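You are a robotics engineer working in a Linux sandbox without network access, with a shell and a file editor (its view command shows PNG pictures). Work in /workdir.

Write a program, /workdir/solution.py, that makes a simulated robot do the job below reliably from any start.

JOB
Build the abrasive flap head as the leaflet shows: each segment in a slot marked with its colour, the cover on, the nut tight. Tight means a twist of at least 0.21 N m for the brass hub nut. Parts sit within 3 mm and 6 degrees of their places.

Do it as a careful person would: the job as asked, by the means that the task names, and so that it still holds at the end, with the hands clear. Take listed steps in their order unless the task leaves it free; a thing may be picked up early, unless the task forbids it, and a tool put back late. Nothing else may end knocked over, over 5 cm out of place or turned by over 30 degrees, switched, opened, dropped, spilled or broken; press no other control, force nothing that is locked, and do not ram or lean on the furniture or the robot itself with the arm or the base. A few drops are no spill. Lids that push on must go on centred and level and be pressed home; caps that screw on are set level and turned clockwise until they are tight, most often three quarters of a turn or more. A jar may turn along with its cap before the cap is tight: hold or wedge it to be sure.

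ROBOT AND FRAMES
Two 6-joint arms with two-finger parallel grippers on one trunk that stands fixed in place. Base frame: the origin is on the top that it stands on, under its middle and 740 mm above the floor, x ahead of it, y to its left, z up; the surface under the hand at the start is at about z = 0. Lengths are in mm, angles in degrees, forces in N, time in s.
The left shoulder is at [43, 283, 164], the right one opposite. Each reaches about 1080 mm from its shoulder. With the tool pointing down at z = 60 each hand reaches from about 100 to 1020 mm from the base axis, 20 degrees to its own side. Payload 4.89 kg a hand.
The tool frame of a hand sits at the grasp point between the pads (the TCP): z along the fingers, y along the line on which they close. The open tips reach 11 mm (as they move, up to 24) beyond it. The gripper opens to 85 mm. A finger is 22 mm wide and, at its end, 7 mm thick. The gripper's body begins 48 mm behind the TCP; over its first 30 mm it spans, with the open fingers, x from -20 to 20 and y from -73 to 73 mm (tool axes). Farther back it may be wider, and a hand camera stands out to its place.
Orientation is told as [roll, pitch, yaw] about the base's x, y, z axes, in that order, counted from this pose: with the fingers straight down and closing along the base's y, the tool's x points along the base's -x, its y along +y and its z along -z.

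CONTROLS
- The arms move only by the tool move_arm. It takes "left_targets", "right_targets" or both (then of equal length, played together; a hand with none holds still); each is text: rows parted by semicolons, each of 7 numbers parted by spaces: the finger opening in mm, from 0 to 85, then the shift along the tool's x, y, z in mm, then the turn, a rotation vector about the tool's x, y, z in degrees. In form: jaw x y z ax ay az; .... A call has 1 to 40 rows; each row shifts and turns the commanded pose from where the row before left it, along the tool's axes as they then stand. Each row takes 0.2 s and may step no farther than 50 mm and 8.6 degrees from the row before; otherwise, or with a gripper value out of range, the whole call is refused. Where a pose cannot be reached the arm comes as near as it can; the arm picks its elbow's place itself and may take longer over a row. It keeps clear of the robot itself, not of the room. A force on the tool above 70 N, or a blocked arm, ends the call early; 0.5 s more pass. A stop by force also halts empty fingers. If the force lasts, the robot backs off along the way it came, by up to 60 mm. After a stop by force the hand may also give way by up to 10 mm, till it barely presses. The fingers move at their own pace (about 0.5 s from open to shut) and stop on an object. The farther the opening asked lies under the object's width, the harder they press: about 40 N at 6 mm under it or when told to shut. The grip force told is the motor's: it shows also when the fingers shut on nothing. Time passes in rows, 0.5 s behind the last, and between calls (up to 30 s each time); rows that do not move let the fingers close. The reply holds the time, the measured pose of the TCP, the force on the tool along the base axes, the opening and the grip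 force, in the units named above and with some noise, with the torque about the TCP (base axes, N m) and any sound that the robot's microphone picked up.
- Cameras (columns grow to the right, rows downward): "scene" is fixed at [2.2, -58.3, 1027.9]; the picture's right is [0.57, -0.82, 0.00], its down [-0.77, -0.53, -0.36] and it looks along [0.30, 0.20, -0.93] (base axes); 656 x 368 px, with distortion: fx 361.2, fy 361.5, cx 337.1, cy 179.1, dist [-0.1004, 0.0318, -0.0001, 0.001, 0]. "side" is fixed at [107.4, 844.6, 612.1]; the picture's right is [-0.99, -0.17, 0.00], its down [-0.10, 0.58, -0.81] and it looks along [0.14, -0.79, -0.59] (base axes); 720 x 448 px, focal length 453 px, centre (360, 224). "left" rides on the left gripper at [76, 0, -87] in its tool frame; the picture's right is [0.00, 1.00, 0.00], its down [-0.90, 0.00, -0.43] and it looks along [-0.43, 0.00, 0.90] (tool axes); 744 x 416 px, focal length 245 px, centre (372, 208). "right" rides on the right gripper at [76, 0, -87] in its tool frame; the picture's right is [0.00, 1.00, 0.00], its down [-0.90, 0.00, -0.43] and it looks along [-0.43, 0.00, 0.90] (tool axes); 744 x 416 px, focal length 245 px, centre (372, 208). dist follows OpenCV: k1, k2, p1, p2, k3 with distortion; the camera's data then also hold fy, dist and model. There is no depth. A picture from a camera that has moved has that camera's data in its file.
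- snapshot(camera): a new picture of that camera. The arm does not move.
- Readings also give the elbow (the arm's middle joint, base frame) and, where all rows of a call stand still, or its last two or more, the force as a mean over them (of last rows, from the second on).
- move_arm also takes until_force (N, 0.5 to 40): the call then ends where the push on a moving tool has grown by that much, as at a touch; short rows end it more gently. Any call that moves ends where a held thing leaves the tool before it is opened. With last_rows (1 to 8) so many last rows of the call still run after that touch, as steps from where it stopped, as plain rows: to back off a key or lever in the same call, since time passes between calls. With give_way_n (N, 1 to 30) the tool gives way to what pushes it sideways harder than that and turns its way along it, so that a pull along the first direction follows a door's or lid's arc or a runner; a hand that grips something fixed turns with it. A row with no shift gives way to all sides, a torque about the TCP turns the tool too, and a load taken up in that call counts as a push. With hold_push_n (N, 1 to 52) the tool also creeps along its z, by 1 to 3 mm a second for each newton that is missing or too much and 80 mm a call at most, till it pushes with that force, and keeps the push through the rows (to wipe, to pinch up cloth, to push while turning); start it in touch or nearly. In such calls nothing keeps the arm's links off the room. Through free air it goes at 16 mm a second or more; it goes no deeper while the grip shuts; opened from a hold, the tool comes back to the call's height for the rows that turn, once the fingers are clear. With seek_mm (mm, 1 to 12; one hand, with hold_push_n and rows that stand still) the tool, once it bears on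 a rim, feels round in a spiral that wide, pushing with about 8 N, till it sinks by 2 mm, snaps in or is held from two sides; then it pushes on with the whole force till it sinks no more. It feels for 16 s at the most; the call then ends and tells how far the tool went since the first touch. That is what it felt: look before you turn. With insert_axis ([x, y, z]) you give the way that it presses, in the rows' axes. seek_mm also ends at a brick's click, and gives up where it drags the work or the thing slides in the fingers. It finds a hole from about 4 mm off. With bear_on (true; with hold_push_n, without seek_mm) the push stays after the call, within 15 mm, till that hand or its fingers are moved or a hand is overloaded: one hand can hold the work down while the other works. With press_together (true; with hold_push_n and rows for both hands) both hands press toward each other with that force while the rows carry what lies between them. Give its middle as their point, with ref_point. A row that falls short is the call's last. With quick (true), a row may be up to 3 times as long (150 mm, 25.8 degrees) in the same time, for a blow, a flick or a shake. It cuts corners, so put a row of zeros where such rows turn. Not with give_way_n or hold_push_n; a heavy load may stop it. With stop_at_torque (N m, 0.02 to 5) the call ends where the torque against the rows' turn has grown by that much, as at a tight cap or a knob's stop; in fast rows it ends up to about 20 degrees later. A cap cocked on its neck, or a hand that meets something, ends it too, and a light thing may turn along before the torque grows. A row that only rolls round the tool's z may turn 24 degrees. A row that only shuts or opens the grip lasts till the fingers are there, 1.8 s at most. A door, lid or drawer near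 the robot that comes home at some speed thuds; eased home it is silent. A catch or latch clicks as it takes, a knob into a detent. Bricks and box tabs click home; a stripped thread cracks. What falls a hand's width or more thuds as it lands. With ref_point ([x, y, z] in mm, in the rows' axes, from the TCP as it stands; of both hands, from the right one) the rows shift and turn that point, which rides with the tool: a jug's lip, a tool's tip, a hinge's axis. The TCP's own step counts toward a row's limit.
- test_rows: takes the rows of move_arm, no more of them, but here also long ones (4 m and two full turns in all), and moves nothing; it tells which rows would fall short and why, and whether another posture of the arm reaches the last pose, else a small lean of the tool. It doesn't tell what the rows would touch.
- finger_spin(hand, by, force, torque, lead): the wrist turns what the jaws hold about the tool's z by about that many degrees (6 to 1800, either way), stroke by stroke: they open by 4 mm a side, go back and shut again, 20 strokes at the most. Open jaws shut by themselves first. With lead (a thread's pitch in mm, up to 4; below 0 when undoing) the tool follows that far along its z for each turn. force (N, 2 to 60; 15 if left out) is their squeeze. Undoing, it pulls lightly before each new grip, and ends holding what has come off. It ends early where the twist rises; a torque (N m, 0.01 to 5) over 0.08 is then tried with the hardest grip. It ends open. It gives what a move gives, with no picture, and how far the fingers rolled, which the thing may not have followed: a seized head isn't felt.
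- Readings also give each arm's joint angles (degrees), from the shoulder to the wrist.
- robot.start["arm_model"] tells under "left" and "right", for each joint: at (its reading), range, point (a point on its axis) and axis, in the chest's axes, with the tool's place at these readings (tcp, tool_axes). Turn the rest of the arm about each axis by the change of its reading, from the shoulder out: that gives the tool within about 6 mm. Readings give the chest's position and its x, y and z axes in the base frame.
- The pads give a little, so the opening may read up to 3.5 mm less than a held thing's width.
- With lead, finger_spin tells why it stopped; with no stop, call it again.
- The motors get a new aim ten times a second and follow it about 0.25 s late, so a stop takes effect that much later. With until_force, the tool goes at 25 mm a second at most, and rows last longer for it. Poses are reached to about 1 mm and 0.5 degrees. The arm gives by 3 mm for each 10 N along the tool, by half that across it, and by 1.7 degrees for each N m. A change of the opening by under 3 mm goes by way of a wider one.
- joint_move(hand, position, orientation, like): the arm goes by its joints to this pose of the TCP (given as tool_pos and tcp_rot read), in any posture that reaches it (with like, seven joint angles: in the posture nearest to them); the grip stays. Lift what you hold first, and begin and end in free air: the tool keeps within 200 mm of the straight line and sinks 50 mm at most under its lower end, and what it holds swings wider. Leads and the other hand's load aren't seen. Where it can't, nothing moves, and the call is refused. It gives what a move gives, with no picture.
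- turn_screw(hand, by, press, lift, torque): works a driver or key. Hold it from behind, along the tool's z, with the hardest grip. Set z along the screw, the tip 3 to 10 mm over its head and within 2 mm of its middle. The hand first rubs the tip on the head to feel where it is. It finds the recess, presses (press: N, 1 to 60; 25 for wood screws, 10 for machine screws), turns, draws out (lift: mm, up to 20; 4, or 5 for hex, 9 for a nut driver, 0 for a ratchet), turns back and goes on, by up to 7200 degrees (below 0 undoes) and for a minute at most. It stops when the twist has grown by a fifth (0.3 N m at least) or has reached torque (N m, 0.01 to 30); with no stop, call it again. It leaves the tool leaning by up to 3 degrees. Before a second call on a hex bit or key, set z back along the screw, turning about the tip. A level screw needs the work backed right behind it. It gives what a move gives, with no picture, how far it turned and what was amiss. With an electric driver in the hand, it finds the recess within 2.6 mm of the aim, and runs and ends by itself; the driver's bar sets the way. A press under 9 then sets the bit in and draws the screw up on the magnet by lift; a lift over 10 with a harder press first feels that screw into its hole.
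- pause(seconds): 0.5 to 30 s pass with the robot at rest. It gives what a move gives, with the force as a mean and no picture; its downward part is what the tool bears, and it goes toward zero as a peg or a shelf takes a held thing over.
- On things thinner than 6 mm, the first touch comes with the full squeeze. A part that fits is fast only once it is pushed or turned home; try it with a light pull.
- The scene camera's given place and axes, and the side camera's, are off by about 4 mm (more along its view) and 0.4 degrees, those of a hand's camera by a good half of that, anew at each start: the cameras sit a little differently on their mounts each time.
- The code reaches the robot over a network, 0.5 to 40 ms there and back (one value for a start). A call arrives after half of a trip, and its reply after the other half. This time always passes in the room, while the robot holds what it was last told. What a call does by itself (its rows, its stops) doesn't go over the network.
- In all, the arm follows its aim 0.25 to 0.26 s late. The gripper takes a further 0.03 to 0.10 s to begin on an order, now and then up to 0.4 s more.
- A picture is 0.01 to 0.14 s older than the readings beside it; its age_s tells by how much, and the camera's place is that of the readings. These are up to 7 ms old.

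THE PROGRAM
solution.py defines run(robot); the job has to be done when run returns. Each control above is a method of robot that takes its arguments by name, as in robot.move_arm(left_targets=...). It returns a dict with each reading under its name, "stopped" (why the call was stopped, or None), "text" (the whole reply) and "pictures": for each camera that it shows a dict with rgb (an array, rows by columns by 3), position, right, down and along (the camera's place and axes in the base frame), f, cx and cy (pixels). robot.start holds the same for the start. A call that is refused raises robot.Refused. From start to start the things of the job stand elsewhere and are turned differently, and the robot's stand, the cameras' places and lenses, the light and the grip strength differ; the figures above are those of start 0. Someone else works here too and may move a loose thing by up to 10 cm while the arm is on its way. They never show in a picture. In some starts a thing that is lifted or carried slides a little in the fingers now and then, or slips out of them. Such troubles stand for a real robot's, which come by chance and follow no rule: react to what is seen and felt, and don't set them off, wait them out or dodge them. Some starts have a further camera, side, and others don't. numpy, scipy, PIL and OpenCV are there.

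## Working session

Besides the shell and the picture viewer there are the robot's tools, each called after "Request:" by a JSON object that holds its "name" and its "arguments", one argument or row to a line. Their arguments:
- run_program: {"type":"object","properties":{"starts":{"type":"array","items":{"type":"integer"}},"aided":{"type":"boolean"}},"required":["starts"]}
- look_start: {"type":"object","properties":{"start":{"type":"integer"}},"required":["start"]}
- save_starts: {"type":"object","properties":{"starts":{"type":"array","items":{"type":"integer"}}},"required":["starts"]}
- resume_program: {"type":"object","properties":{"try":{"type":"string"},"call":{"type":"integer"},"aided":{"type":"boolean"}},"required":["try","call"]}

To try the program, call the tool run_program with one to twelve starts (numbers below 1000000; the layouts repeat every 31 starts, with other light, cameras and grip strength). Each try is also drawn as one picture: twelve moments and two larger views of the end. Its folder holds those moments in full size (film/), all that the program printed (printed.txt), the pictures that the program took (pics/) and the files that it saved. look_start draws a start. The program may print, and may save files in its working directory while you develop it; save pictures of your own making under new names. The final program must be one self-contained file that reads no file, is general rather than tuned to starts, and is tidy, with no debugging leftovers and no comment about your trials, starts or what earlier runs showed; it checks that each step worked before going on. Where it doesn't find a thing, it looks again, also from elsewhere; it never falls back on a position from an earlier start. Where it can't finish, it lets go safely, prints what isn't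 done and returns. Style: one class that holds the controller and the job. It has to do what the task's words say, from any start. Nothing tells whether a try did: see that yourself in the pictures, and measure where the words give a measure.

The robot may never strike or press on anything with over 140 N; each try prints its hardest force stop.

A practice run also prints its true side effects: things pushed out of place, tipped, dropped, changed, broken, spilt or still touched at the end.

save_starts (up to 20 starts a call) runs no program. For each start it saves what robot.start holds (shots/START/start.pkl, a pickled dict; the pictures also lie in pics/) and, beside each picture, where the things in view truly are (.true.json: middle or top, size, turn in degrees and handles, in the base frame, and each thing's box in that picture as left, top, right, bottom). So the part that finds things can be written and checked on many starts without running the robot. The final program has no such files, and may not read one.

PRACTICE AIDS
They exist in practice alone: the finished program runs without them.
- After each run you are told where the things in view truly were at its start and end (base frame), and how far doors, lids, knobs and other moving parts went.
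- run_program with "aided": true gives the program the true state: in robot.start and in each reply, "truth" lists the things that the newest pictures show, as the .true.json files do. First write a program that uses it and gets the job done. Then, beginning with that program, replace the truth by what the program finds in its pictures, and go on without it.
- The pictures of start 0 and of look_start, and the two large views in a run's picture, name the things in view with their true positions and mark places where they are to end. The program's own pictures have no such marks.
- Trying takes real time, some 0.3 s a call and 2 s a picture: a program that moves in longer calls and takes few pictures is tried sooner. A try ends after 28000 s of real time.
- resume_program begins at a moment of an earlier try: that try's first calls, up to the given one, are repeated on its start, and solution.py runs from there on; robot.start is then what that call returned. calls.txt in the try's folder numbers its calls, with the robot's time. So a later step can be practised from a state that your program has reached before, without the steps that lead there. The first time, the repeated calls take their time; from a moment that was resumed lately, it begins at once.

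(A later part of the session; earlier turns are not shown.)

```bash
cd /workdir && cat src/a_head.py src/c_init.py src/e_move.py src/h_hold.py
```

```text
"""Builds the abrasive flap head: red, green and blue segments, then the cover, then the nut.

Lengths are in mm, angles in degrees, poses are 4 x 4 matrices in the base frame.
A segment's frame sits in the middle of its flaps: x runs from the bead to the flaps' tips,
y through their thickness, z from the chamfered end of the bead to its square end.
The frames of the hub, the cover and the nut sit in the middle of their undersides.
"""
from itertools import product
from types import SimpleNamespace as Record

import cv2
import numpy as np
from scipy.ndimage import gaussian_filter1d
from scipy.sparse.csgraph import dijkstra
from scipy.spatial.transform import Rotation

# The robot.
UP = np.array([0.0, 0.0, 1.0])
TOOL_DOWN = np.diag([-1.0, 1.0, -1.0, 1.0])
SIDE = {"left": -1, "right": 1}
OTHER = {"left": "right", "right": "left"}
UPPER_ARM, FOREARM, WRIST_OFFSET, WRIST_LINK, TOOL_LENGTH = 425.0, 392.0, 134.0, 100.0, 242.0
TABLE = np.array([(-110.0, -660.0), (640.0, 660.0)])  # two corners of the area in which things are sought
MOST_SLANT = 62.0  # of a hand, from pointing straight down
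TRAVEL_HEIGHT = 92.0  # whatever stands on the table is lower, but for the leaflet and the nut on its stud

# The parts.
COLOURS = ("red", "green", "blue")  # in the leaflet's order, and that of the marks round the hub
SLOTS = 9
PLATE_TOP, HUB_TOP, STUD_TOP = 10.0, 50.0, 80.0
SLOT_RADIUS = 22.5
HALF_FLAP = np.array([15.9, 6.0, 19.5])
BEAD_X = -31.0
COVER_HEIGHT, NUT_HEIGHT, NUT_WIDTH, THREAD_PITCH = 16.0, 18.0, 32.0, 1.25
HEIGHTS = {"cover": COVER_HEIGHT, "nut": NUT_HEIGHT}
NUT_SEAT = HUB_TOP + COVER_HEIGHT
LEAFLET_WIDTH, LEAFLET_HEIGHT, LEAFLET_LEAN = 420.0, 297.0, 27.0


# ---------------------------------------------------------------------- geometry

def unit(v):
    return v / np.maximum(np.linalg.norm(v, axis=-1, keepdims=True), 1e-9)


def dot(a, b):
    return (a * b).sum(-1)


def shift(x=0.0, y=0.0, z=0.0):
    """The pose of a translation."""
    pose = np.eye(4)
    pose[:3, 3] = x, y, z
    return pose


def turn(x=0.0, y=0.0, z=0.0):
    """The pose of a rotation vector."""
    pose = np.eye(4)
    pose[:3, :3] = cv2.Rodrigues(np.radians([x, y, z], dtype=float))[0]
    return pose


def turn_between(a, b):
    """The rotation vector from pose a to pose b, in the axes of a."""
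    return Rotation.from_matrix(a[:3, :3].T @ b[:3, :3]).as_rotvec(degrees=True)


def relative(a, b):
    """Pose b in the frame of pose a."""
    return np.linalg.solve(a, b)


def place(pose, points):
    """Points that are given in the frame of a pose, in the frame that the pose is given in."""
    return np.asarray(points, float) @ pose[:3, :3].T + pose[:3, 3]


def distance(a, b):
    return float(np.linalg.norm(a[:3, 3] - b[:3, 3]))


def heading(pose):
    """The direction of a pose's x axis, seen from above."""
    return float(np.degrees(np.arctan2(pose[1, 0], pose[0, 0])))


def tilt(axis):
    """The angle between a unit vector and the vertical."""
    return float(np.degrees(np.arccos(np.clip(axis[2], -1, 1))))


def level(pose):
    """The upright pose on the table that has the same place and heading."""
    return shift(*pose[:2, 3]) @ turn(z=heading(pose))


def raised(pose, height):
    return shift(z=height) @ pose


def straight(a, b, step=45.0, angle=8.0):
    """Evenly spaced poses from a (left out) to b."""
    rotation = turn_between(a, b)
    count = max(1, int(np.ceil(distance(a, b) / step)), int(np.ceil(np.linalg.norm(rotation) / angle)))
    return [shift(*(b[:3, 3] - a[:3, 3]) * t) @ a @ turn(*rotation * t) for t in np.arange(1, count + 1) / count]


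def tip_reach(jaw):
    """How far the fingertips reach beyond the TCP at this opening."""
    return float(np.interp(jaw, [0, 12, 30, 50, 65, 85], [24.0, 24.4, 23.5, 21.1, 17.7, 11.0]))


def box_distance(points, pose, half):
    excess = np.abs((points - pose[:3, 3]) @ pose[:3, :3]) - half
    return np.linalg.norm(np.maximum(excess, 0), axis=-1) + np.minimum(excess.max(-1), 0)


def cylinder_distance(points, pose, radius, height):
    local = (points - pose[:3, 3]) @ pose[:3, :3]
    out = np.hypot(local[..., 0], local[..., 1]) - radius
    over = np.abs(local[..., 2] - height / 2) - height / 2
    return np.hypot(np.maximum(out, 0), np.maximum(over, 0)) + np.minimum(np.maximum(out, over), 0)


def capsule_distance(points, a, b, radius):
    along = np.clip(dot(points - a, b - a) / dot(b - a, b - a), 0, 1)
    return np.linalg.norm(points - a - along[..., None] * (b - a), axis=-1) - radius


class FlapHeadBuilder:
    """The controller of both arms and the job."""

    def __init__(self, robot):
        self.robot = robot
        self.reading = robot.start
        self.arms = {hand: self.describe_arm(hand) for hand in SIDE}
        self.leaflet = None
        self.hub = None
        self.blocks = []
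        self.loose = []  # the parts that are known to lie about
        self.trusted = {}  # colour of which one has fallen -> the segments that are still known to be the right way up
        self.seated = {}  # slot -> pose of its segment in the hub's frame
        self.unconfirmed = set()  # slots whose segments have not yet been seen in them
        self.straightenings = [0] * SLOTS  # how often each has had to be set straight
        self.covered = False
        self.nut_height = None  # of the nut's underside, once it is on the stud
        self.snug = False
        self.twist = 0.0  # with which the nut has been tightened
        self.missing = None  # the kind that is needed next, if it has not been found at once
        self.searches = 0  # how often the table has been searched for it
        self.tried = []  # tool poses that have been used since the last step was done; others are preferred

    def describe_arm(self, hand):
        """An arm's state: its commanded pose and opening, its load, its camera, and where and how it can move."""
        start = self.robot.start
        model, picture, tool = start["arm_model"][hand], start["pictures"][hand], self.tool(hand)
        camera = shift(*picture["position"])
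        axes = np.column_stack([picture["right"], picture["down"], picture["along"]])
        camera[:3, :3] = Rotation.from_matrix(axes).as_matrix()
        return Record(aim=tool, jaw=85.0, carries=None, load=NO_LOAD, mount=relative(tool, camera),
                      gains=None, calibrated=False,
                      base=np.add(model["point"][0], start["chest position"]),
                      limits=np.delete(model["range"], 2, axis=0))

    # ------------------------------------------------------------------ moving

    def rows(self, hand, path):
        """A path as the argument of move_arm or test_rows."""
        arm = self.arms[hand]
        rows = [(arm.jaw, *relative(a, b)[:3, 3], *turn_between(a, b)) for a, b in zip([arm.aim] + path, path)]
        return {hand + "_targets": "; ".join(" ".join(f"{value:.3f}" for value in row) for row in rows)}

    def follow(self, hand, path, **options):
        """Moves through the poses, one a row. Tells whether the hand got to the end."""
        arm = self.arms[hand]
        for first in range(0, len(path), 40):
            piece = path[first:first + 40]
            self.reading = self.robot.move_arm(**self.rows(hand, piece), **options)
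            if arm.carries and (self.opening(hand) < 2 or "left the tool" in self.reading["text"]):
                if arm.carries in COLOURS:
                    self.trusted[arm.carries] = [part for part in self.loose if self.is_upright(part)]
                arm.aim, arm.carries, arm.load = self.tool(hand), None, NO_LOAD
                raise RuntimeError("a part has slipped out of the fingers")
            if self.reading["stopped"] or "out of reach" in self.reading["text"]:
                tool = self.tool(hand)
                line = [pose for a, b in zip([arm.aim] + piece, piece) for pose in straight(a, b, 0.25, 0.25)]
                nearest = min(line, key=lambda pose: np.abs((pose - tool) * (60, 60, 60, 1)).sum())
                arm.aim = nearest if "row's line" in self.reading["text"] else tool
                return False
            arm.aim = piece[-1]
        tool = self.tool(hand)
        if distance(tool, arm.aim) > 12 or np.linalg.norm(turn_between(tool, arm.aim)) > 4:
            arm.aim = tool
            return False
        return True

    def glide(self, hand, goal, step=25.0, **options):
        """Moves in a straight line."""
        return self.follow(hand, straight(self.arms[hand].aim, goal, step), **options)

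    def settle(self, hand, goal):
        """Moves straight to a pose in free air, and once more by what is then missing."""
        self.glide(hand, goal)
        tool = self.tool(hand)
        askew = np.linalg.norm(turn_between(tool, goal)) > 0.8
        if askew or distance(tool, goal) > 0.8:
            self.arms[hand].aim = tool if askew else shift(*(tool - goal)[:3, 3]) @ goal
            self.glide(hand, goal)

    def touches(self, hand, goal, force, step=4.0):
        """Moves gently toward the goal. Tells whether something stopped the hand on its way."""
        return not self.glide(hand, goal, step, until_force=force)

    def rest(self, hand, rows=2):
        self.follow(hand, [self.arms[hand].aim] * rows)

    def set_jaw(self, hand, jaw):
        self.arms[hand].jaw = float(np.clip(jaw, 0, 85))
        self.rest(hand)

    def rise(self, hand):
        """Lifts a hand clear of the things on the table."""
        aim = self.arms[hand].aim
        goal = self.aloft(hand, aim)
        if distance(aim, goal) > 1:
            self.glide(hand, goal)

    def travel(self, hand, goal, jaw=None):
        """Takes the hand to a pose in free air, clear of everything. Tells whether it arrived."""
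        arm = self.arms[hand]
        for margin in (0, 12, 30):
            path = self.route(hand, goal, margin)
            if path is None:
                return False
            path = [pose for a, b in zip([arm.aim] + path, path) for pose in straight(a, b, 49, 8.5)]
            if jaw is not None:
                arm.jaw = jaw
            if self.follow(hand, path + path[-1:]):
                return True
            if self.reading["stopped"]:
                break
        return False

    def park(self, hand):
        if distance(self.arms[hand].aim, self.park_pose(hand)) > 5:
            self.rise(hand)
            self.travel(hand, self.park_pose(hand), None if self.arms[hand].carries else 85.0)

    def reach(self, hand, goal, jaw=None):
        """Parks the other arm, then takes this hand over the things on the table and down to the goal."""
        self.park(OTHER[hand])
        self.rise(hand)
        above = self.aloft(hand, goal)
        if not self.travel(hand, above, jaw):
            return False
        return distance(above, goal) < 0.1 or self.follow(hand, straight(above, goal, 20) + [goal])

    # ------------------------------------------------------------------ taking and putting

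    @staticmethod
    def grasps(part, by_faces):
        """The ways to take a part. by_faces allows only those by which a segment can be put into a slot."""
        ground = shift()
        if part.kind in COLOURS:
            ways, floor, lifts = [(shift(), 12.4, 0)], 1.5, (0, 7)
            if not by_faces:
                ways += [(shift(-9.2, y, z) @ turn(z=90), 50.0, abs(3 * y + z))
                         for y, z in ((0, 0), (0, -12), (0, 12), (-9, 0), (9, 0))]
                ways += [(shift(x, y) @ turn(x=90), 39.0, abs(3 * y + x))
                         for x, y in ((0, 0), (-18, 0), (10, 0), (0, -9), (0, 9))]
        else:
            overturned = tilt(part.pose[:3, 2]) > (70 if part.kind == "cover" else 115)
            middle, width, floor = (OVERTURNED_GRIPS if overturned else ROUND_GRIPS)[part.kind]
            ways, lifts = [(turn(z=yaw) @ shift(z=middle), width, 0) for yaw in range(0, 180, 15)], (0,)
            ground = ground if overturned else part.pose
        for (frame, width, aside), lean, facing, lift in product(ways, range(0, 360, 15), (0, 180), lifts):
            pose = part.pose @ frame @ turn(y=lean) @ shift(z=tip_reach(width) - 8) @ turn(z=facing) @ TOOL_DOWN
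            slant = tilt(-pose[:3, 2])
            if slant < MOST_SLANT:
                local, tips = relative(ground, pose), box((11, width / 2 + 12, 0), z=tip_reach(width))
                upward = unit(local[2, :3] * (1, 0, 1))
                lift = max(lift, (floor - place(local, tips)[:, 2].min()) / (local[2, :3] @ upward))
                pose = pose @ shift(*lift * upward)
                if lift < np.abs(upward) @ (11, 0, 8) - 0.5 and place(pose, tips)[:, 2].min() > 0.5:
                    cost = slant / 4 + (slant / 20) ** 2 + lift / 3 + aside
                    cost += facing / 20 if part.kind in COLOURS and by_faces else 8 * max(0, -pose[2, 0])
                    grip = relative(pose, part.pose if part.kind in COLOURS else part.pose @ turn(z=heading(frame)))
                    yield Record(pose=pose, grip=grip, width=width, cost=cost)

    def best_target(self, hand, grip, width, targets, without=(), spare=2.0):
        """The easiest of the targets, each a cost and a pose, for a part with this pose in the hand; or None."""
        tips = box((11, width / 2 + 7, 0), z=tip_reach(width))
        tools = [(pose @ np.linalg.inv(grip), cost, pose) for cost, pose in targets]
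        tools = [(tool, cost, pose) for tool, cost, pose in tools
                 if tilt(-tool[:3, 2]) < MOST_SLANT and place(tool, tips)[:, 2].min() > 2 * spare - 3.5]
        if not tools:
            return None
        poses = [raised(tool, height) for tool, *_ in tools for height in (0, 45, 90)]
        rooms = np.min(self.clearance(hand, poses, width + 14, NO_LOAD, without), axis=0).reshape(-1, 3).min(1)
        options = [(cost + self.effort(hand, tool, room) + (tilt(-tool[:3, 2]) / 15) ** 2, pose)
                   for (tool, cost, pose), room in zip(tools, rooms) if room > spare]
        return min(options, key=lambda option: option[0], default=None)

    def plan(self, part, targets, by_faces=False, slant=MOST_SLANT):
        """The best hand and grasp to take a part to one of the targets, or None."""
        grasps = [grasp for grasp in self.grasps(part, by_faces)
                  if not by_faces or tilt(-relative(part.pose, grasp.pose)[:3, 2]) < slant]
        options = []
        for hand, width, spare in product(SIDE, {grasp.width for grasp in grasps}, (18, 8)):
            group = [grasp for grasp in grasps if grasp.width == width]
            poses = [grasp.pose @ shift(z=up / grasp.pose[2, 2]) for grasp in group for up in (0, 12, 25, 45, 70, 95)]
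            rooms = np.min(self.clearance(hand, poses, width + spare, NO_LOAD, (part,)), axis=0)
            options += [Record(hand=hand, pose=grasp.pose, grip=grasp.grip, width=width, jaw=width + spare,
                               cost=grasp.cost + self.effort(hand, grasp.pose, room) + 40 / spare)
                        for grasp, room in zip(group, rooms.reshape(len(group), -1).min(1)) if room > 0.5]
        best, least = None, np.inf
        for option in sorted(options, key=lambda option: option.cost):
            if option.cost + min((cost for cost, *_ in targets), default=0) + 8 > least:
                break
            target = self.best_target(option.hand, option.grip, option.width, targets, (part,))
            if target and option.cost + target[0] < least:
                best, least = option, option.cost + target[0]
        return best

    def free_places(self, kind, way_up_known=True, without=()):
        """Targets on the open table for a part: upright where that is possible, else lying or about to tip upright."""
        spots = np.array(list(product(range(220, 440, 15), range(-400, 401, 15), [10])), float)
        room = np.min([function(spots, *shape) for function, *shape in self.solids(without)], axis=0)
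        costs = 400 / np.clip(room - 30, 1, 80) + np.linalg.norm(spots - OPEN_TABLE[:3, 3], axis=1) / 100
        targets = []
        for _ in range(3 if kind in COLOURS else 6):
            spot = spots[costs.argmin()]
            targets += [(costs.min(), shift(*spot[:2]) @ turn(z=yaw)) for yaw in range(0, 360, 30)]
            costs[np.linalg.norm(spots - spot, axis=1) < 120] = np.inf
        if kind not in COLOURS:
            leaning = [(70 + lean, resting(kind, turn(y=lean))) for lean in (60, 75, 180)]
            return targets + [(cost + extra, pose @ lean @ turn(z=spin))
                              for (cost, pose), (extra, lean), spin in product(targets, leaning, (0, 180))]
        righting = [pose @ turn(x=45) @ shift(z=30) @ turn(z=90) @ TOOL_DOWN for _, pose in targets]
        rooms = np.max([np.min(self.clearance(hand, righting, 68, NO_LOAD, without), axis=0) for hand in SIDE], axis=0)
        lying = [(cost + 60 + 40 * (room < 8), pose @ shift(z=HALF_FLAP[1]) @ turn(x=90) @ turn(z=flip))
                 for (cost, pose), room in zip(targets, rooms) for flip in (0, 180)]
        return lying + [(cost + (0 if way_up_known else 170), raised(pose, HALF_FLAP[2])) for cost, pose in targets]

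    def hub_places(self, kind, without=()):
        """The targets for a part on the hub."""
        if kind in COLOURS:
            seats, solids = [self.hub @ seat(slot) for slot in self.empty_slots(kind)], self.solids(("hub", *without))
            return [(0, pose) for pose in seats
                    if all(function(place(pose, FLAP), *shape).min() > 1 for function, *shape in solids)]
        height = HUB_TOP if kind == "cover" else NUT_SEAT
        return [(0, self.hub @ turn(z=yaw) @ shift(z=height)) for yaw in range(0, 360, 15)]

    def empty_slots(self, colour):
        return [slot for slot in range(SLOTS) if colour_of(slot) == colour and slot not in self.seated]

    def holds(self, hand, width):
        """Whether the shut fingers have stopped on something of this width."""
        return width - 4.5 < self.opening(hand) < width + 2

    def let_go(self, hand, spare=6.5):
        self.arms[hand].carries, self.arms[hand].load = None, NO_LOAD
        self.set_jaw(hand, self.opening(hand) + spare)

    def close_on(self, hand, goal, width):
        """Feels its way to a grasp and shuts the fingers. Backs off and tells so unless they hold the width."""
        jaw = self.arms[hand].jaw
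        self.settle(hand, goal @ shift(z=-36))
        if self.touches(hand, goal, 4) or self.tool(hand)[2, 3] < goal[2, 3] - 0.7:
            self.debug("touched", relative(goal, self.tool(hand))[:3, 3])
            self.glide(hand, self.arms[hand].aim @ shift(z=-1.5))
        if distance(self.tool(hand), goal) < 4.5:
            self.set_jaw(hand, 0)
            self.debug("closed", self.opening(hand), self.reading[hand + "_gripper_force"], self.reading[hand + "_ft_force"], relative(goal, self.tool(hand))[:3, 3])
            if self.holds(hand, width):
                return True
            self.set_jaw(hand, jaw)
        self.glide(hand, goal @ shift(z=-45))
        return False

    def pick(self, part, grasp):
        """Takes a part and lifts it. Gives what the hand holds and how, or None if it has not got it."""
        hand, grip = grasp.hand, grasp.grip
        back = max(45.0, (TRAVEL_HEIGHT - self.lowest(hand, grasp.pose, 20)) / -grasp.pose[2, 2])
        self.tried.append(grasp.pose)
        self.debug("pick", hand, part.kind, grasp.width, grasp.jaw, grasp.cost, grasp.pose[:3, 3], "slant", tilt(-grasp.pose[:3, 2]), grip[:3, 0])
        arrived = self.reach(hand, grasp.pose @ shift(z=-back), grasp.jaw)
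        if not arrived or self.touches(hand, grasp.pose @ shift(z=-42), 4):
            return None
        self.rest(hand, 1)
        view = self.look(hand)
        tumbled = part.kind not in COLOURS and abs(part.pose[2, 2]) < 0.98
        looks = (TUMBLED_LOOKS if tumbled else LOOKS)[part.kind]
        pose, share = fit([masked(view, view.fingers)], part.pose, looks, sliding(part.pose) / 8, WIDE)
        self.debug("pre", share, relative(part.pose, pose)[:3, 3])
        if share < (0.3 if tumbled else 0.5) or distance(pose, part.pose) > 4:
            return None
        goal = pose @ np.linalg.inv(grip) if part.kind in COLOURS else shift(*(pose - part.pose)[:3, 3]) @ grasp.pose
        if not self.close_on(hand, goal, grasp.width):
            return None
        tool, spheres = self.tool(hand), LOAD_SPHERES[part.kind]
        grip = shift(*relative(tool, goal)[:3, 3] * (1, 0, 1)) @ turn(y=turn_between(tool, goal)[1]) @ grip
        self.arms[hand].carries = part.kind
        self.arms[hand].load = np.column_stack([place(grip, spheres[:, :3]), spheres[:, 3]])
        self.loose = [other for other in self.loose if other is not part]
        self.glide(hand, raised(self.arms[hand].aim, 15), 5)
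        self.glide(hand, self.arms[hand].aim @ shift(z=15 - back), 15)
        return Record(hand=hand, kind=part.kind, width=grasp.width, grip=grip, origin=grasp.pose @ grasp.grip)

    def has_slid(self, held, view):
        """Whether a view shows the held part's outline clearly lower in the fingers than where it was gripped."""
        finger, aside = box((12, 12, 45), z=-20), self.opening(held.hand) / 2 + 11
        fingers = paint(view, [place(view.tool @ shift(y=side * aside), finger) for side in (-1, 1)])

        def sharpness(depth):
            pose, total = raised(view.tool @ held.grip, -depth), 0.0
            for layer, body in LOOKS[held.kind]:
                points, normals, weights = outline(view, [place(pose, body)], layer not in COLOURS)
                pixels = project(view, points)
                inside, outside = (sample(view.layers[layer], pixels + side * normals) for side in (-1.5, 1.5))
                weights = weights * (sample(fingers, pixels) == 0) * normals[:, 1] ** 2
                total += weights @ np.tanh((inside - outside) / 10) / (weights.sum() + 1)
            return total

        self.debug("grip", max(map(sharpness, np.arange(3, 20, 0.5))), max(map(sharpness, np.arange(-2, 3, 0.5))), tag=("grip", dict(vars(held))))
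        return max(map(sharpness, np.arange(3, 20, 0.5))) > max(map(sharpness, np.arange(-2, 3, 0.5))) + 0.2

    def put_down(self, held, way_up_known=True):
        """Sets the held part on the open table."""
        hand = held.hand
        for _ in range(3):
            targets = self.free_places(held.kind, way_up_known) + [(300, held.origin)]
            target = self.best_target(hand, held.grip, held.width, targets, spare=0)
            if target is None:
                break
            goal = target[1] @ np.linalg.inv(held.grip)
            self.tried.append(goal)
            self.debug("put down", target[0], target[1][:3, 3], tilt(target[1][:3, 2]))
            if self.reach(hand, raised(goal, 30)):
                self.touches(hand, raised(goal, -6), 3, 2)
                self.debug("down", self.tool(hand)[2, 3] - goal[2, 3])
                self.let_go(hand, 14)
                self.rise(hand)
                self.loose.append(Record(kind=held.kind, pose=target[1], measured=False, sight=1))
                if way_up_known and held.kind in self.trusted:
                    self.trusted[held.kind].append(self.loose[-1])
                return
        raise RuntimeError("there is no room to set a part down")

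    def bring_over_hub(self, held):
        """Takes the held part over its place on the hub. Gives that place, as measured from there.

        Gives None if the place cannot be seen or reached, or if the part has slid in the fingers.
        """
        hand = held.hand
        for _ in range(4):
            target = self.best_target(hand, held.grip, held.width, self.hub_places(held.kind), spare=0)
            if target is None:
                return None
            before, place_on_hub = self.hub, relative(self.hub, target[1])
            hover = raised(self.aloft(hand, target[1] @ np.linalg.inv(held.grip)), 8)
            if held.kind not in COLOURS:
                hover = hover @ shift(-55, 0, -15)
            for height in (0, 200):
                if not self.reach(hand, raised(hover, height)):
                    return None
                view = self.look(hand)
                if self.track_hub(view):
                    break
            else:
                return None
            if height == 0 and distance(before, self.hub) < 5 and abs(heading(relative(before, self.hub))) < 5:
                return None if self.has_slid(held, view) else self.hub @ place_on_hub
        return None

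    def lower(self, held, place_on_hub, rim, enough):
        """Lowers the held part onto its place, feeling round for the way in. Tells whether it went in.

        Off the way in, it stops at the height of the rim above its place; it is in once it is lower than enough.
        """
        hand, goal = held.hand, place_on_hub @ np.linalg.inv(held.grip)
        self.settle(hand, self.aloft(hand, goal))
        if self.touches(hand, raised(goal, rim + 4), 4):
            self.glide(hand, raised(self.arms[hand].aim, 3))
        clear = self.arms[hand].aim[2, 3] - goal[2, 3]
        self.settle(hand, raised(goal, clear))
        offsets = [1.2 * np.array(steps) for steps in product(range(-3, 4), range(-2, 3), [0])]
        best, lowest = np.zeros(3), np.inf
        for _ in range(13):
            offset = offsets.pop(np.argmin(np.linalg.norm((offsets - 0.9 * best) * (1, 1.3, 1), axis=1)))
            aim = shift(*place(turn(z=heading(goal)), offset)) @ goal
            if offset.any():
                self.glide(hand, raised(aim, clear))
            if not self.touches(hand, raised(aim, rim - 6), 5, 1.5):
                self.touches(hand, raised(aim, -8), 8, 3)
            height = self.tool(hand)[2, 3] - goal[2, 3]
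            self.debug("lower", offset, height, self.reading[hand + "_ft_force"], (self.tool(hand) - goal)[:2, 3])
            if height < enough:
                return True
            if height < lowest - 0.4:
                best, lowest = offset, height
            self.glide(hand, raised(aim, clear), 8)
        return False
```

```bash
cd /workdir && cat src/i_job.py src/z_run.py
```

```text
    # ------------------------------------------------------------------ the job

    def set_aside(self, part):
        """Takes a part to the open table. Stands it upright there if it can, else lays it on its side."""
        known = part.kind not in COLOURS or self.is_upright(part)
        if not known and abs(part.pose[2, 1]) > 0.6:
            known = self.read_way_up(part)
        grasp = self.plan(part, self.free_places(part.kind, known, (part,)))
        if grasp:
            held = self.pick(part, grasp)
            if held:
                self.put_down(held, known)
        elif not self.push_clear(part) and distance(part.pose, self.hub) < 110:
            self.inspect_hub()
            self.move_hub(lambda: distance(part.pose, self.hub) > 130)

    def push_clear(self, part):
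        """Pushes a part that cannot be gripped where it lies toward more room. Tells whether there was a way to."""
        spheres = LOAD_SPHERES[part.kind]
        points, radii = place(part.pose, spheres[:, :3]), spheres[:, 3]
        middle, height = points.mean(0), max(3.0, points[:, 2].min() - 3)
        solids = self.solids((part,)) + self.feet()
        options = []
        for direction in range(0, 360, 15):
            way = place(turn(z=direction), (1, 0, 0))
            gaps = [gap(part.kind, shift(*far * way) @ part.pose, solids) for far in range(0, 51, 10)]
            if min(gaps) < min(gaps[0], 0) - 1:
                continue
            rear = ((points - middle) @ way - radii).min()
            behind = shift(*middle[:2], height) @ turn(z=direction) @ shift(rear - 14)
            for hand, lean, facing in product(SIDE, (0, -20, 20, -40, 40), (0, 90, 180, 270)):
                tips = behind @ shift(-max(0, lean) / 4) @ turn(y=lean) @ turn(z=facing) @ TOOL_DOWN
                start = tips @ shift(z=-tip_reach(0))
                start = raised(start, height - self.lowest(hand, start, 0))
                poses = [shift(*far * way + up * UP) @ start for far in (0, 18, 36, 55) for up in (0, 30, 90)]
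                room = np.min(self.clearance(hand, poses, 0, NO_LOAD, (part,)))
                if room > 2:
                    cost = self.effort(hand, start, room) + abs(lean) / 5 - min(gaps[-1], 40)
                    options.append((cost, hand, start, way))
        if options:
            _, hand, start, way = min(options, key=lambda option: option[0])
            self.tried.append(start)
            self.debug("push", _, hand, start[:3, 3], start[:3, 2], way)
            if self.reach(hand, raised(start, 45), 0.0) and not self.touches(hand, start, 4):
                self.touches(hand, shift(*55 * way) @ start, 6)
                self.glide(hand, shift(*-4 * way) @ self.arms[hand].aim)
                part.pose, part.measured = shift(*(self.tool(hand) - start)[:2, 3]) @ part.pose, False
        return bool(options)

    def has_room(self, kind, without=()):
        """Whether a hand that points down could put a part of this kind on the hub."""
        middle, width = (0.0, 2 * HALF_FLAP[1]) if kind in COLOURS else ROUND_GRIPS[kind][:2]
        grip = np.linalg.inv(shift(z=middle + tip_reach(width) - 8) @ TOOL_DOWN)
        return any(self.best_target(hand, grip, width, self.hub_places(kind, without), without) for hand in SIDE)

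    def make_room(self, kind):
        """Clears away what lies in the way of a part of this kind. Moves the hub where that would not be enough."""
        self.inspect_hub()
        near = sorted((part for part in self.loose if distance(part.pose, self.hub) < 150),
                      key=lambda part: (not self.has_room(kind, (part,)), distance(part.pose, self.hub)))
        self.debug("make room", kind, [part.kind for part in near])
        if not self.has_room(kind, near) and self.move_hub(lambda: self.has_room(kind, near)):
            return
        if near and not self.has_room(kind):
            part = self.examine(near[0])
            if part and not self.has_room(kind):
                self.set_aside(part)

    def hub_ways(self):
        """The free ways along which the hub could be slid, each as poses. Short ones toward the open table first."""
        def cost(goal):
            remote = max(0, distance(goal, OPEN_TABLE) - 190)
            return distance(self.hub, goal) / 2 + abs(heading(relative(self.hub, goal))) + remote

        spots = np.vstack([ring(0, 0, 1)] + [ring(far, 0, 12) for far in (20, 45, 80)])
        goals = [shift(*spot) @ self.hub @ turn(z=angle)
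                 for spot in spots for angle in (0, 25, -25, 60, -60, 100, -100)]
        solids, ways = self.solids(("hub",)) + self.feet(), []
        for goal in sorted(goals[1:], key=cost):
            way = [self.hub] + straight(self.hub, goal, 8, 6)
            gaps = [function(np.array(way)[:, :3, 3] + PLATE_TOP * UP, *shape) for function, *shape in solids]
            if all(along.min() > min(along[0], 76) - 0.5 for along in gaps):
                ways.append(way)
        return ways

    def move_hub(self, is_good):
        """Slides and turns the hub by its stud to a place that passes the test. Tells whether there was a way to."""
        height = (NUT_SEAT if self.covered else HUB_TOP) + 3 + tip_reach(8)
        for way in self.hub_ways():
            self.hub = way[-1]
            serves = is_good()
            self.hub, options = way[0], []
            for hand, yaw in product(SIDE, range(0, 360, 30)) if serves else ():
                poses = [pose @ shift(z=height) @ turn(z=yaw) @ TOOL_DOWN for pose in way]
                above = [raised(pose, 45) for pose in poses]
                room = np.min(self.clearance(hand, poses + above, 30, NO_LOAD, ("hub",)))
                if room > 8:
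                    options.append((self.effort(hand, poses[0], room), hand, poses))
            if options:
                _, hand, poses = min(options, key=lambda option: option[0])
                self.tried.append(poses[0])
                self.debug("move hub", way[0][:2, 3], way[-1][:2, 3], heading(relative(way[0], way[-1])), hand)
                if self.reach(hand, raised(poses[0], 40), 30.0) and self.close_on(hand, poses[0], 8):
                    self.follow(hand, [raised(pose, 2) for pose in poses] + poses[-1:], until_force=12)
                    self.let_go(hand, 20)
                    self.hub = level(self.tool(hand) @ relative(poses[0], way[0]))
                self.inspect_hub()
                return True
        return False

    def fit_part(self, kind):
        """One go at putting a part on the hub. If it lies badly or has no room, sets that right instead."""
        if not self.has_room(kind):
            self.make_room(kind)
            return
        part = self.locate(kind)
        if part is None:
            return
        slant = 5 if kind == "nut" else 35
        grasp = self.is_upright(part) and self.plan(part, self.hub_places(kind, (part,)), by_faces=True, slant=slant)
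        if not grasp:
            self.set_aside(part)
            return
        held = self.pick(part, grasp)
        if held is None:
            return
        place_on_hub = self.bring_over_hub(held)
        if place_on_hub is None or not self.lower(held, place_on_hub, *ENTRIES[kind]):
            self.put_down(held)
            return
        self.let_go(held.hand)
        if kind in COLOURS:
            slot = min(range(SLOTS), key=lambda slot: distance(self.hub @ seat(slot), place_on_hub))
            self.seated[slot] = seat(slot)
            self.unconfirmed.add(slot)
        self.inspect_hub()

    def crooked_slots(self):
        return [slot for slot, pose in self.seated.items()
                if distance(seat(slot), pose) > 2.6 or abs(heading(relative(seat(slot), pose))) > 4]

    def press_home(self, slot):
        """Takes hold of a segment that sits askew or high in its slot, sets it straight and pushes it down."""
        self.straightenings[slot] += 1
        self.inspect_hub()
        if slot not in self.crooked_slots():
            return
        part, home = Record(kind=colour_of(slot), pose=self.hub @ self.seated.pop(slot)), self.hub @ seat(slot)
        grasp = self.plan(part, [(0, home)], by_faces=True, slant=20)
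        self.seated[slot] = relative(self.hub, part.pose)
        if grasp is None:
            guess = min(self.loose, key=lambda other: distance(other.pose, home), default=None)
            other = guess and distance(guess.pose, home) < 100 and self.examine(guess)
            if other:
                self.set_aside(other)
        elif (self.reach(grasp.hand, grasp.pose @ shift(z=-45), 24.0)
              and self.close_on(grasp.hand, grasp.pose, grasp.width)):
            goal = home @ relative(part.pose, grasp.pose)
            self.glide(grasp.hand, raised(goal, max(0, (part.pose - home)[2, 3])), 2)
            self.touches(grasp.hand, raised(goal, -5), 10, 2)
            self.let_go(grasp.hand)
        self.inspect_hub()

    def nut_grasp(self, angle=0.0):
        return self.hub @ shift(z=self.nut_height + NUT_GRIP_HEIGHT) @ TOOL_DOWN @ turn(z=angle)

    def longest_stroke(self):
        """The hand that can turn the nut farthest in one go, the pose from which, and by how much."""
        poses = [self.nut_grasp(angle) for angle in range(0, 360, 8)]
        strokes = []
        for hand in SIDE:
            rooms = [self.clearance(hand, [raised(pose, up) for pose in poses], 50, NO_LOAD, ("hub",))
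                     for up in (-10, 40)]
            blocked = np.append(np.tile(np.min(rooms, axis=(0, 1)) < 5, 2), True)
            strokes += [(min(8 * blocked[first:].argmax() - 8, 296), -self.effort(hand, pose, 50), hand, pose)
                        for first, pose in enumerate(poses)]
        angle, _, hand, pose = max(strokes, key=lambda stroke: stroke[:2])
        return hand, pose, angle

    def approach_nut(self, hand, start):
        """Brings a hand to the nut and grips it. Tells whether that worked."""
        self.tried.append(start)
        return self.reach(hand, raised(start, 40), NUT_WIDTH + 14) and self.close_on(hand, start, NUT_WIDTH)

    def grip_nut(self, hand, start):
        """Shuts the fingers on the nut from this pose, unless they hold it already. Tells whether they do."""
        if self.arms[hand].jaw > 0:
            self.settle(hand, start)
            self.set_jaw(hand, 0)
        return self.holds(hand, NUT_WIDTH)

    def release_nut(self, hand):
        self.set_jaw(hand, NUT_WIDTH + 14)
        self.arms[hand].aim = self.tool(hand)

    def nut_is_down(self):
        return self.nut_height is not None and self.nut_height < NUT_SEAT + 2.5

    def spin_nut(self, hand, start, angle):
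        """One quick clockwise stroke and back with open fingers. Gives how far it went and whether the nut resisted."""
        arm = self.arms[hand]
        gripped = self.grip_nut(hand, start)
        before = self.reading[hand + "_joint angles"][-1]
        if gripped:
            stroke = [arm.aim @ turn(z=at) for at in (0, 0, *range(0, angle + 1, 8))]
            self.follow(hand, stroke, hold_push_n=5, stop_at_torque=SNUG_TWIST)
        turned = abs(self.reading[hand + "_joint angles"][-1] - before)
        resisted = "torque" in (self.reading["stopped"] or "") and distance(self.tool(hand), start) < 6
        self.debug("stroke", turned, resisted, self.tool(hand)[:3, 3] - start[:3, 3], self.reading[hand + "_ft_force"], self.opening(hand))
        self.release_nut(hand)
        rows = int(turned // 23) + 1
        self.follow(hand, [arm.aim @ turn(z=-turned * row / rows) for row in range(1, rows + 1)])
        return turned, resisted

    def run_nut_down(self):
        """Turns the nut, stroke by stroke, till it bears on the cover."""
        hand, start, stroke = self.longest_stroke()
        way, gone = self.nut_height - NUT_SEAT, 0.0
        if stroke >= 40 and self.approach_nut(hand, start):
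            while gone < way + 1.5:
                turned, resisted = self.spin_nut(hand, raised(start, -min(gone, way)), stroke)
                gone += THREAD_PITCH * turned / 360
                if turned < 30 or resisted and gone > way - 1.5:
                    break
        self.inspect_hub()
        self.snug = gone > 0 and self.nut_is_down()

    def steadying_plans(self):
        """Ways to turn the nut while the other hand presses on a segment: (hand, its pose, the other's pose)."""
        plans = []
        for hand, slot, aside in product(SIDE, range(SLOTS), (0, -25, 25)):
            stroke = [self.nut_grasp(angle - aside - 360 / SLOTS * slot) for angle in (-30, 0, 30)]
            spot = self.hub @ slot_frame(slot) @ shift(48, 0, PLATE_TOP + 2 * HALF_FLAP[2]) @ turn(z=aside)
            presses = [spot @ turn(y=slant) @ turn(z=180) @ TOOL_DOWN @ shift(-11, 0, -tip_reach(0))
                       for slant in (45, 52, 58)]
            room = np.min(self.clearance(hand, stroke + [raised(stroke[0], 40)], 50, NO_LOAD, ("hub",)))
            if room < 5:
                continue
            poses = presses + [raised(press, 10) @ shift(z=-70) for press in presses]
            rooms = [*self.clearance(OTHER[hand], poses, 0, NO_LOAD, ("hub",))]
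            rooms += [self.clearance(OTHER[hand], poses, 0, NO_LOAD, ("hub",), pose)[0] + 22 for pose in stroke]
            for press, free in zip(presses, np.minimum(room, np.reshape(rooms, (-1, len(presses))).min(0))):
                if free > 4:
                    cost = self.effort(hand, stroke[0], room) + self.effort(OTHER[hand], press, free / 3)
                    plans.append((cost + abs(aside) / 10, hand, stroke[0], press))
        return [plan[1:] for plan in sorted(plans, key=lambda plan: plan[0])]

    def rest_on_hub(self, hand, press):
        """Lays the shut fingers on a segment. Tells whether they met it."""
        if not self.travel(hand, raised(press, 10) @ shift(z=-70), 0.0):
            return False
        self.settle(hand, raised(press, 10))
        return self.touches(hand, raised(press, -8), 5, 2) and distance(self.tool(hand), press) < 5

    def bear_down(self, hand):
        """Lets the fingers that lie on the hub press it to the table. Tells whether they do."""
        for _ in range(5):
            self.rest(hand, 3)
            missing = 20 - self.reading[hand + "_ft_force"][2]
            if missing < 5:
                return True
            self.glide(hand, raised(self.arms[hand].aim, -missing / 6), 1)
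        return False

    def wring(self, hand, start, **options):
        """One slow clockwise stroke, step by step, till the twist is firm. Gives the greatest twist that was felt."""
        arm, readings, greatest = self.arms[hand], [0.0, 0.0], 0.0
        for _ in range(30):
            moved = self.follow(hand, [arm.aim @ turn(z=1), arm.aim @ turn(z=2)], **options)
            if not moved or not self.holds(hand, NUT_WIDTH) or distance(self.tool(hand), start) > 8:
                break
            readings.append(self.reading[hand + "_wrist_torque"][2])
            greatest = max(greatest, sum(readings[-3:]) / 3)
            if greatest >= FIRM_TWIST:
                break
        self.debug("wring", options, greatest, self.reading[hand + "_gripper_force"], [int(100 * r) for r in readings[2:]], self.reading[OTHER[hand] + "_ft_force"][2])
        return greatest

    def tighten(self):
        """Tightens the nut while the other hand holds the hub. Where that has no room, presses on the nut instead."""
        hand, start, press = next(iter(self.steadying_plans()), None) or (*self.longest_stroke()[:2], None)
        helper, twist = OTHER[hand], 0.0
        if self.approach_nut(hand, start):
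            steadied = press is not None and self.rest_on_hub(helper, press)
            for push, enough in ((4, FIRM_TWIST), (6, SURE_TWIST), (9, SURE_TWIST), (12, SURE_TWIST)):
                if self.grip_nut(hand, start):
                    steadied = steadied and self.bear_down(helper)
                    options = {} if steadied else {"hold_push_n": push}
                    twist = max(twist, self.wring(hand, start, **options))
                self.release_nut(hand)
                if twist >= enough:
                    break
            if press is not None and distance(self.arms[helper].aim, press) < 70:
                self.glide(helper, raised(press, 10))
                self.glide(helper, raised(press, 10) @ shift(z=-70))
            self.park(helper)
        self.inspect_hub()
        self.snug = twist >= SURE_TWIST and self.nut_is_down()
        self.twist = twist if self.snug else 0.0

    def prepare(self):
        """Finds the hub and the parts, and how the cameras sit."""
        self.survey()
        for hand, arm in self.arms.items():
            arm.calibrated = arm.calibrated or self.hub is not None and self.calibrate(hand)

    def steps(self):
        """What is left to do, in order, as (words, method, arguments ...)."""
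        crooked = [(f"set a {colour_of(slot)} segment straight", self.press_home, slot)
                   for slot in self.crooked_slots()]
        steps = []
        if not all(arm.calibrated for arm in self.arms.values()):
            steps.append(("find the hub", self.prepare))
        steps += [step for step in crooked if self.straightenings[step[2]] < 5]
        for colour in COLOURS:
            steps += [(f"put a {colour} segment in", self.fit_part, colour)] * len(self.empty_slots(colour))
        if not self.covered:
            steps.append(("put the cover on", self.fit_part, "cover"))
        if self.nut_height is None:
            steps.append(("put the nut on", self.fit_part, "nut"))
        if not self.snug:
            steps.append(("run the nut down", self.run_nut_down))
        if self.twist < SURE_TWIST:
            steps.append(("tighten the nut", self.tighten))
        return steps + [step for step in crooked if step not in steps]

    def build(self):
        """Has a go at the first step that is left, again and again, till none is left or it gets no further."""
        for hand, arm in self.arms.items():
            self.glide(hand, raised(arm.aim, max(0, 400 - arm.aim[2, 3])), 40)
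        fewest, goes = len(self.steps()), 0
        while self.steps() and goes < MOST_GOES:
            _, method, *arguments = self.steps()[0]
            self.debug("STEP", _, goes)
            try:
                if goes in range(5, MOST_GOES, 3):
                    self.survey()
                method(*arguments)
            except RuntimeError as trouble:
                if any(arm.carries for arm in self.arms.values()):
                    raise
                print("Looking again:", trouble)
                self.survey()
                self.inspect_hub()
            goes += 1
            if len(self.steps()) < fewest:
                fewest, goes = len(self.steps()), 0
                self.tried, self.missing, self.searches = [], None, 0

    def withdraw(self, hand):
        """Lowers whatever a hand still holds till it rests on something, lets go and takes the hand away."""
        arm = self.arms[hand]
        if arm.carries:
            arm.carries = None
            self.touches(hand, raised(arm.aim, -self.lowest(hand, arm.aim)), 3)
        if arm.jaw == 0:
            self.let_go(hand)
        self.park(hand)

    def work(self):
        """Does the job as far as it can be done, takes the hands away and says how things stand."""
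        try:
            self.build()
        except Exception as trouble:  # whatever it is, the hands have to let go safely
            print("Stopped:", trouble)
        for hand in SIDE:
            self.withdraw(hand)
        if self.steps():
            print("Not done: " + ", ".join(step[0] for step in self.steps()))
        else:
            print(f"The flap head is built. The nut took a twist of {self.twist:.2f} N m.")


def run(robot):
    FlapHeadBuilder(robot).work()
```

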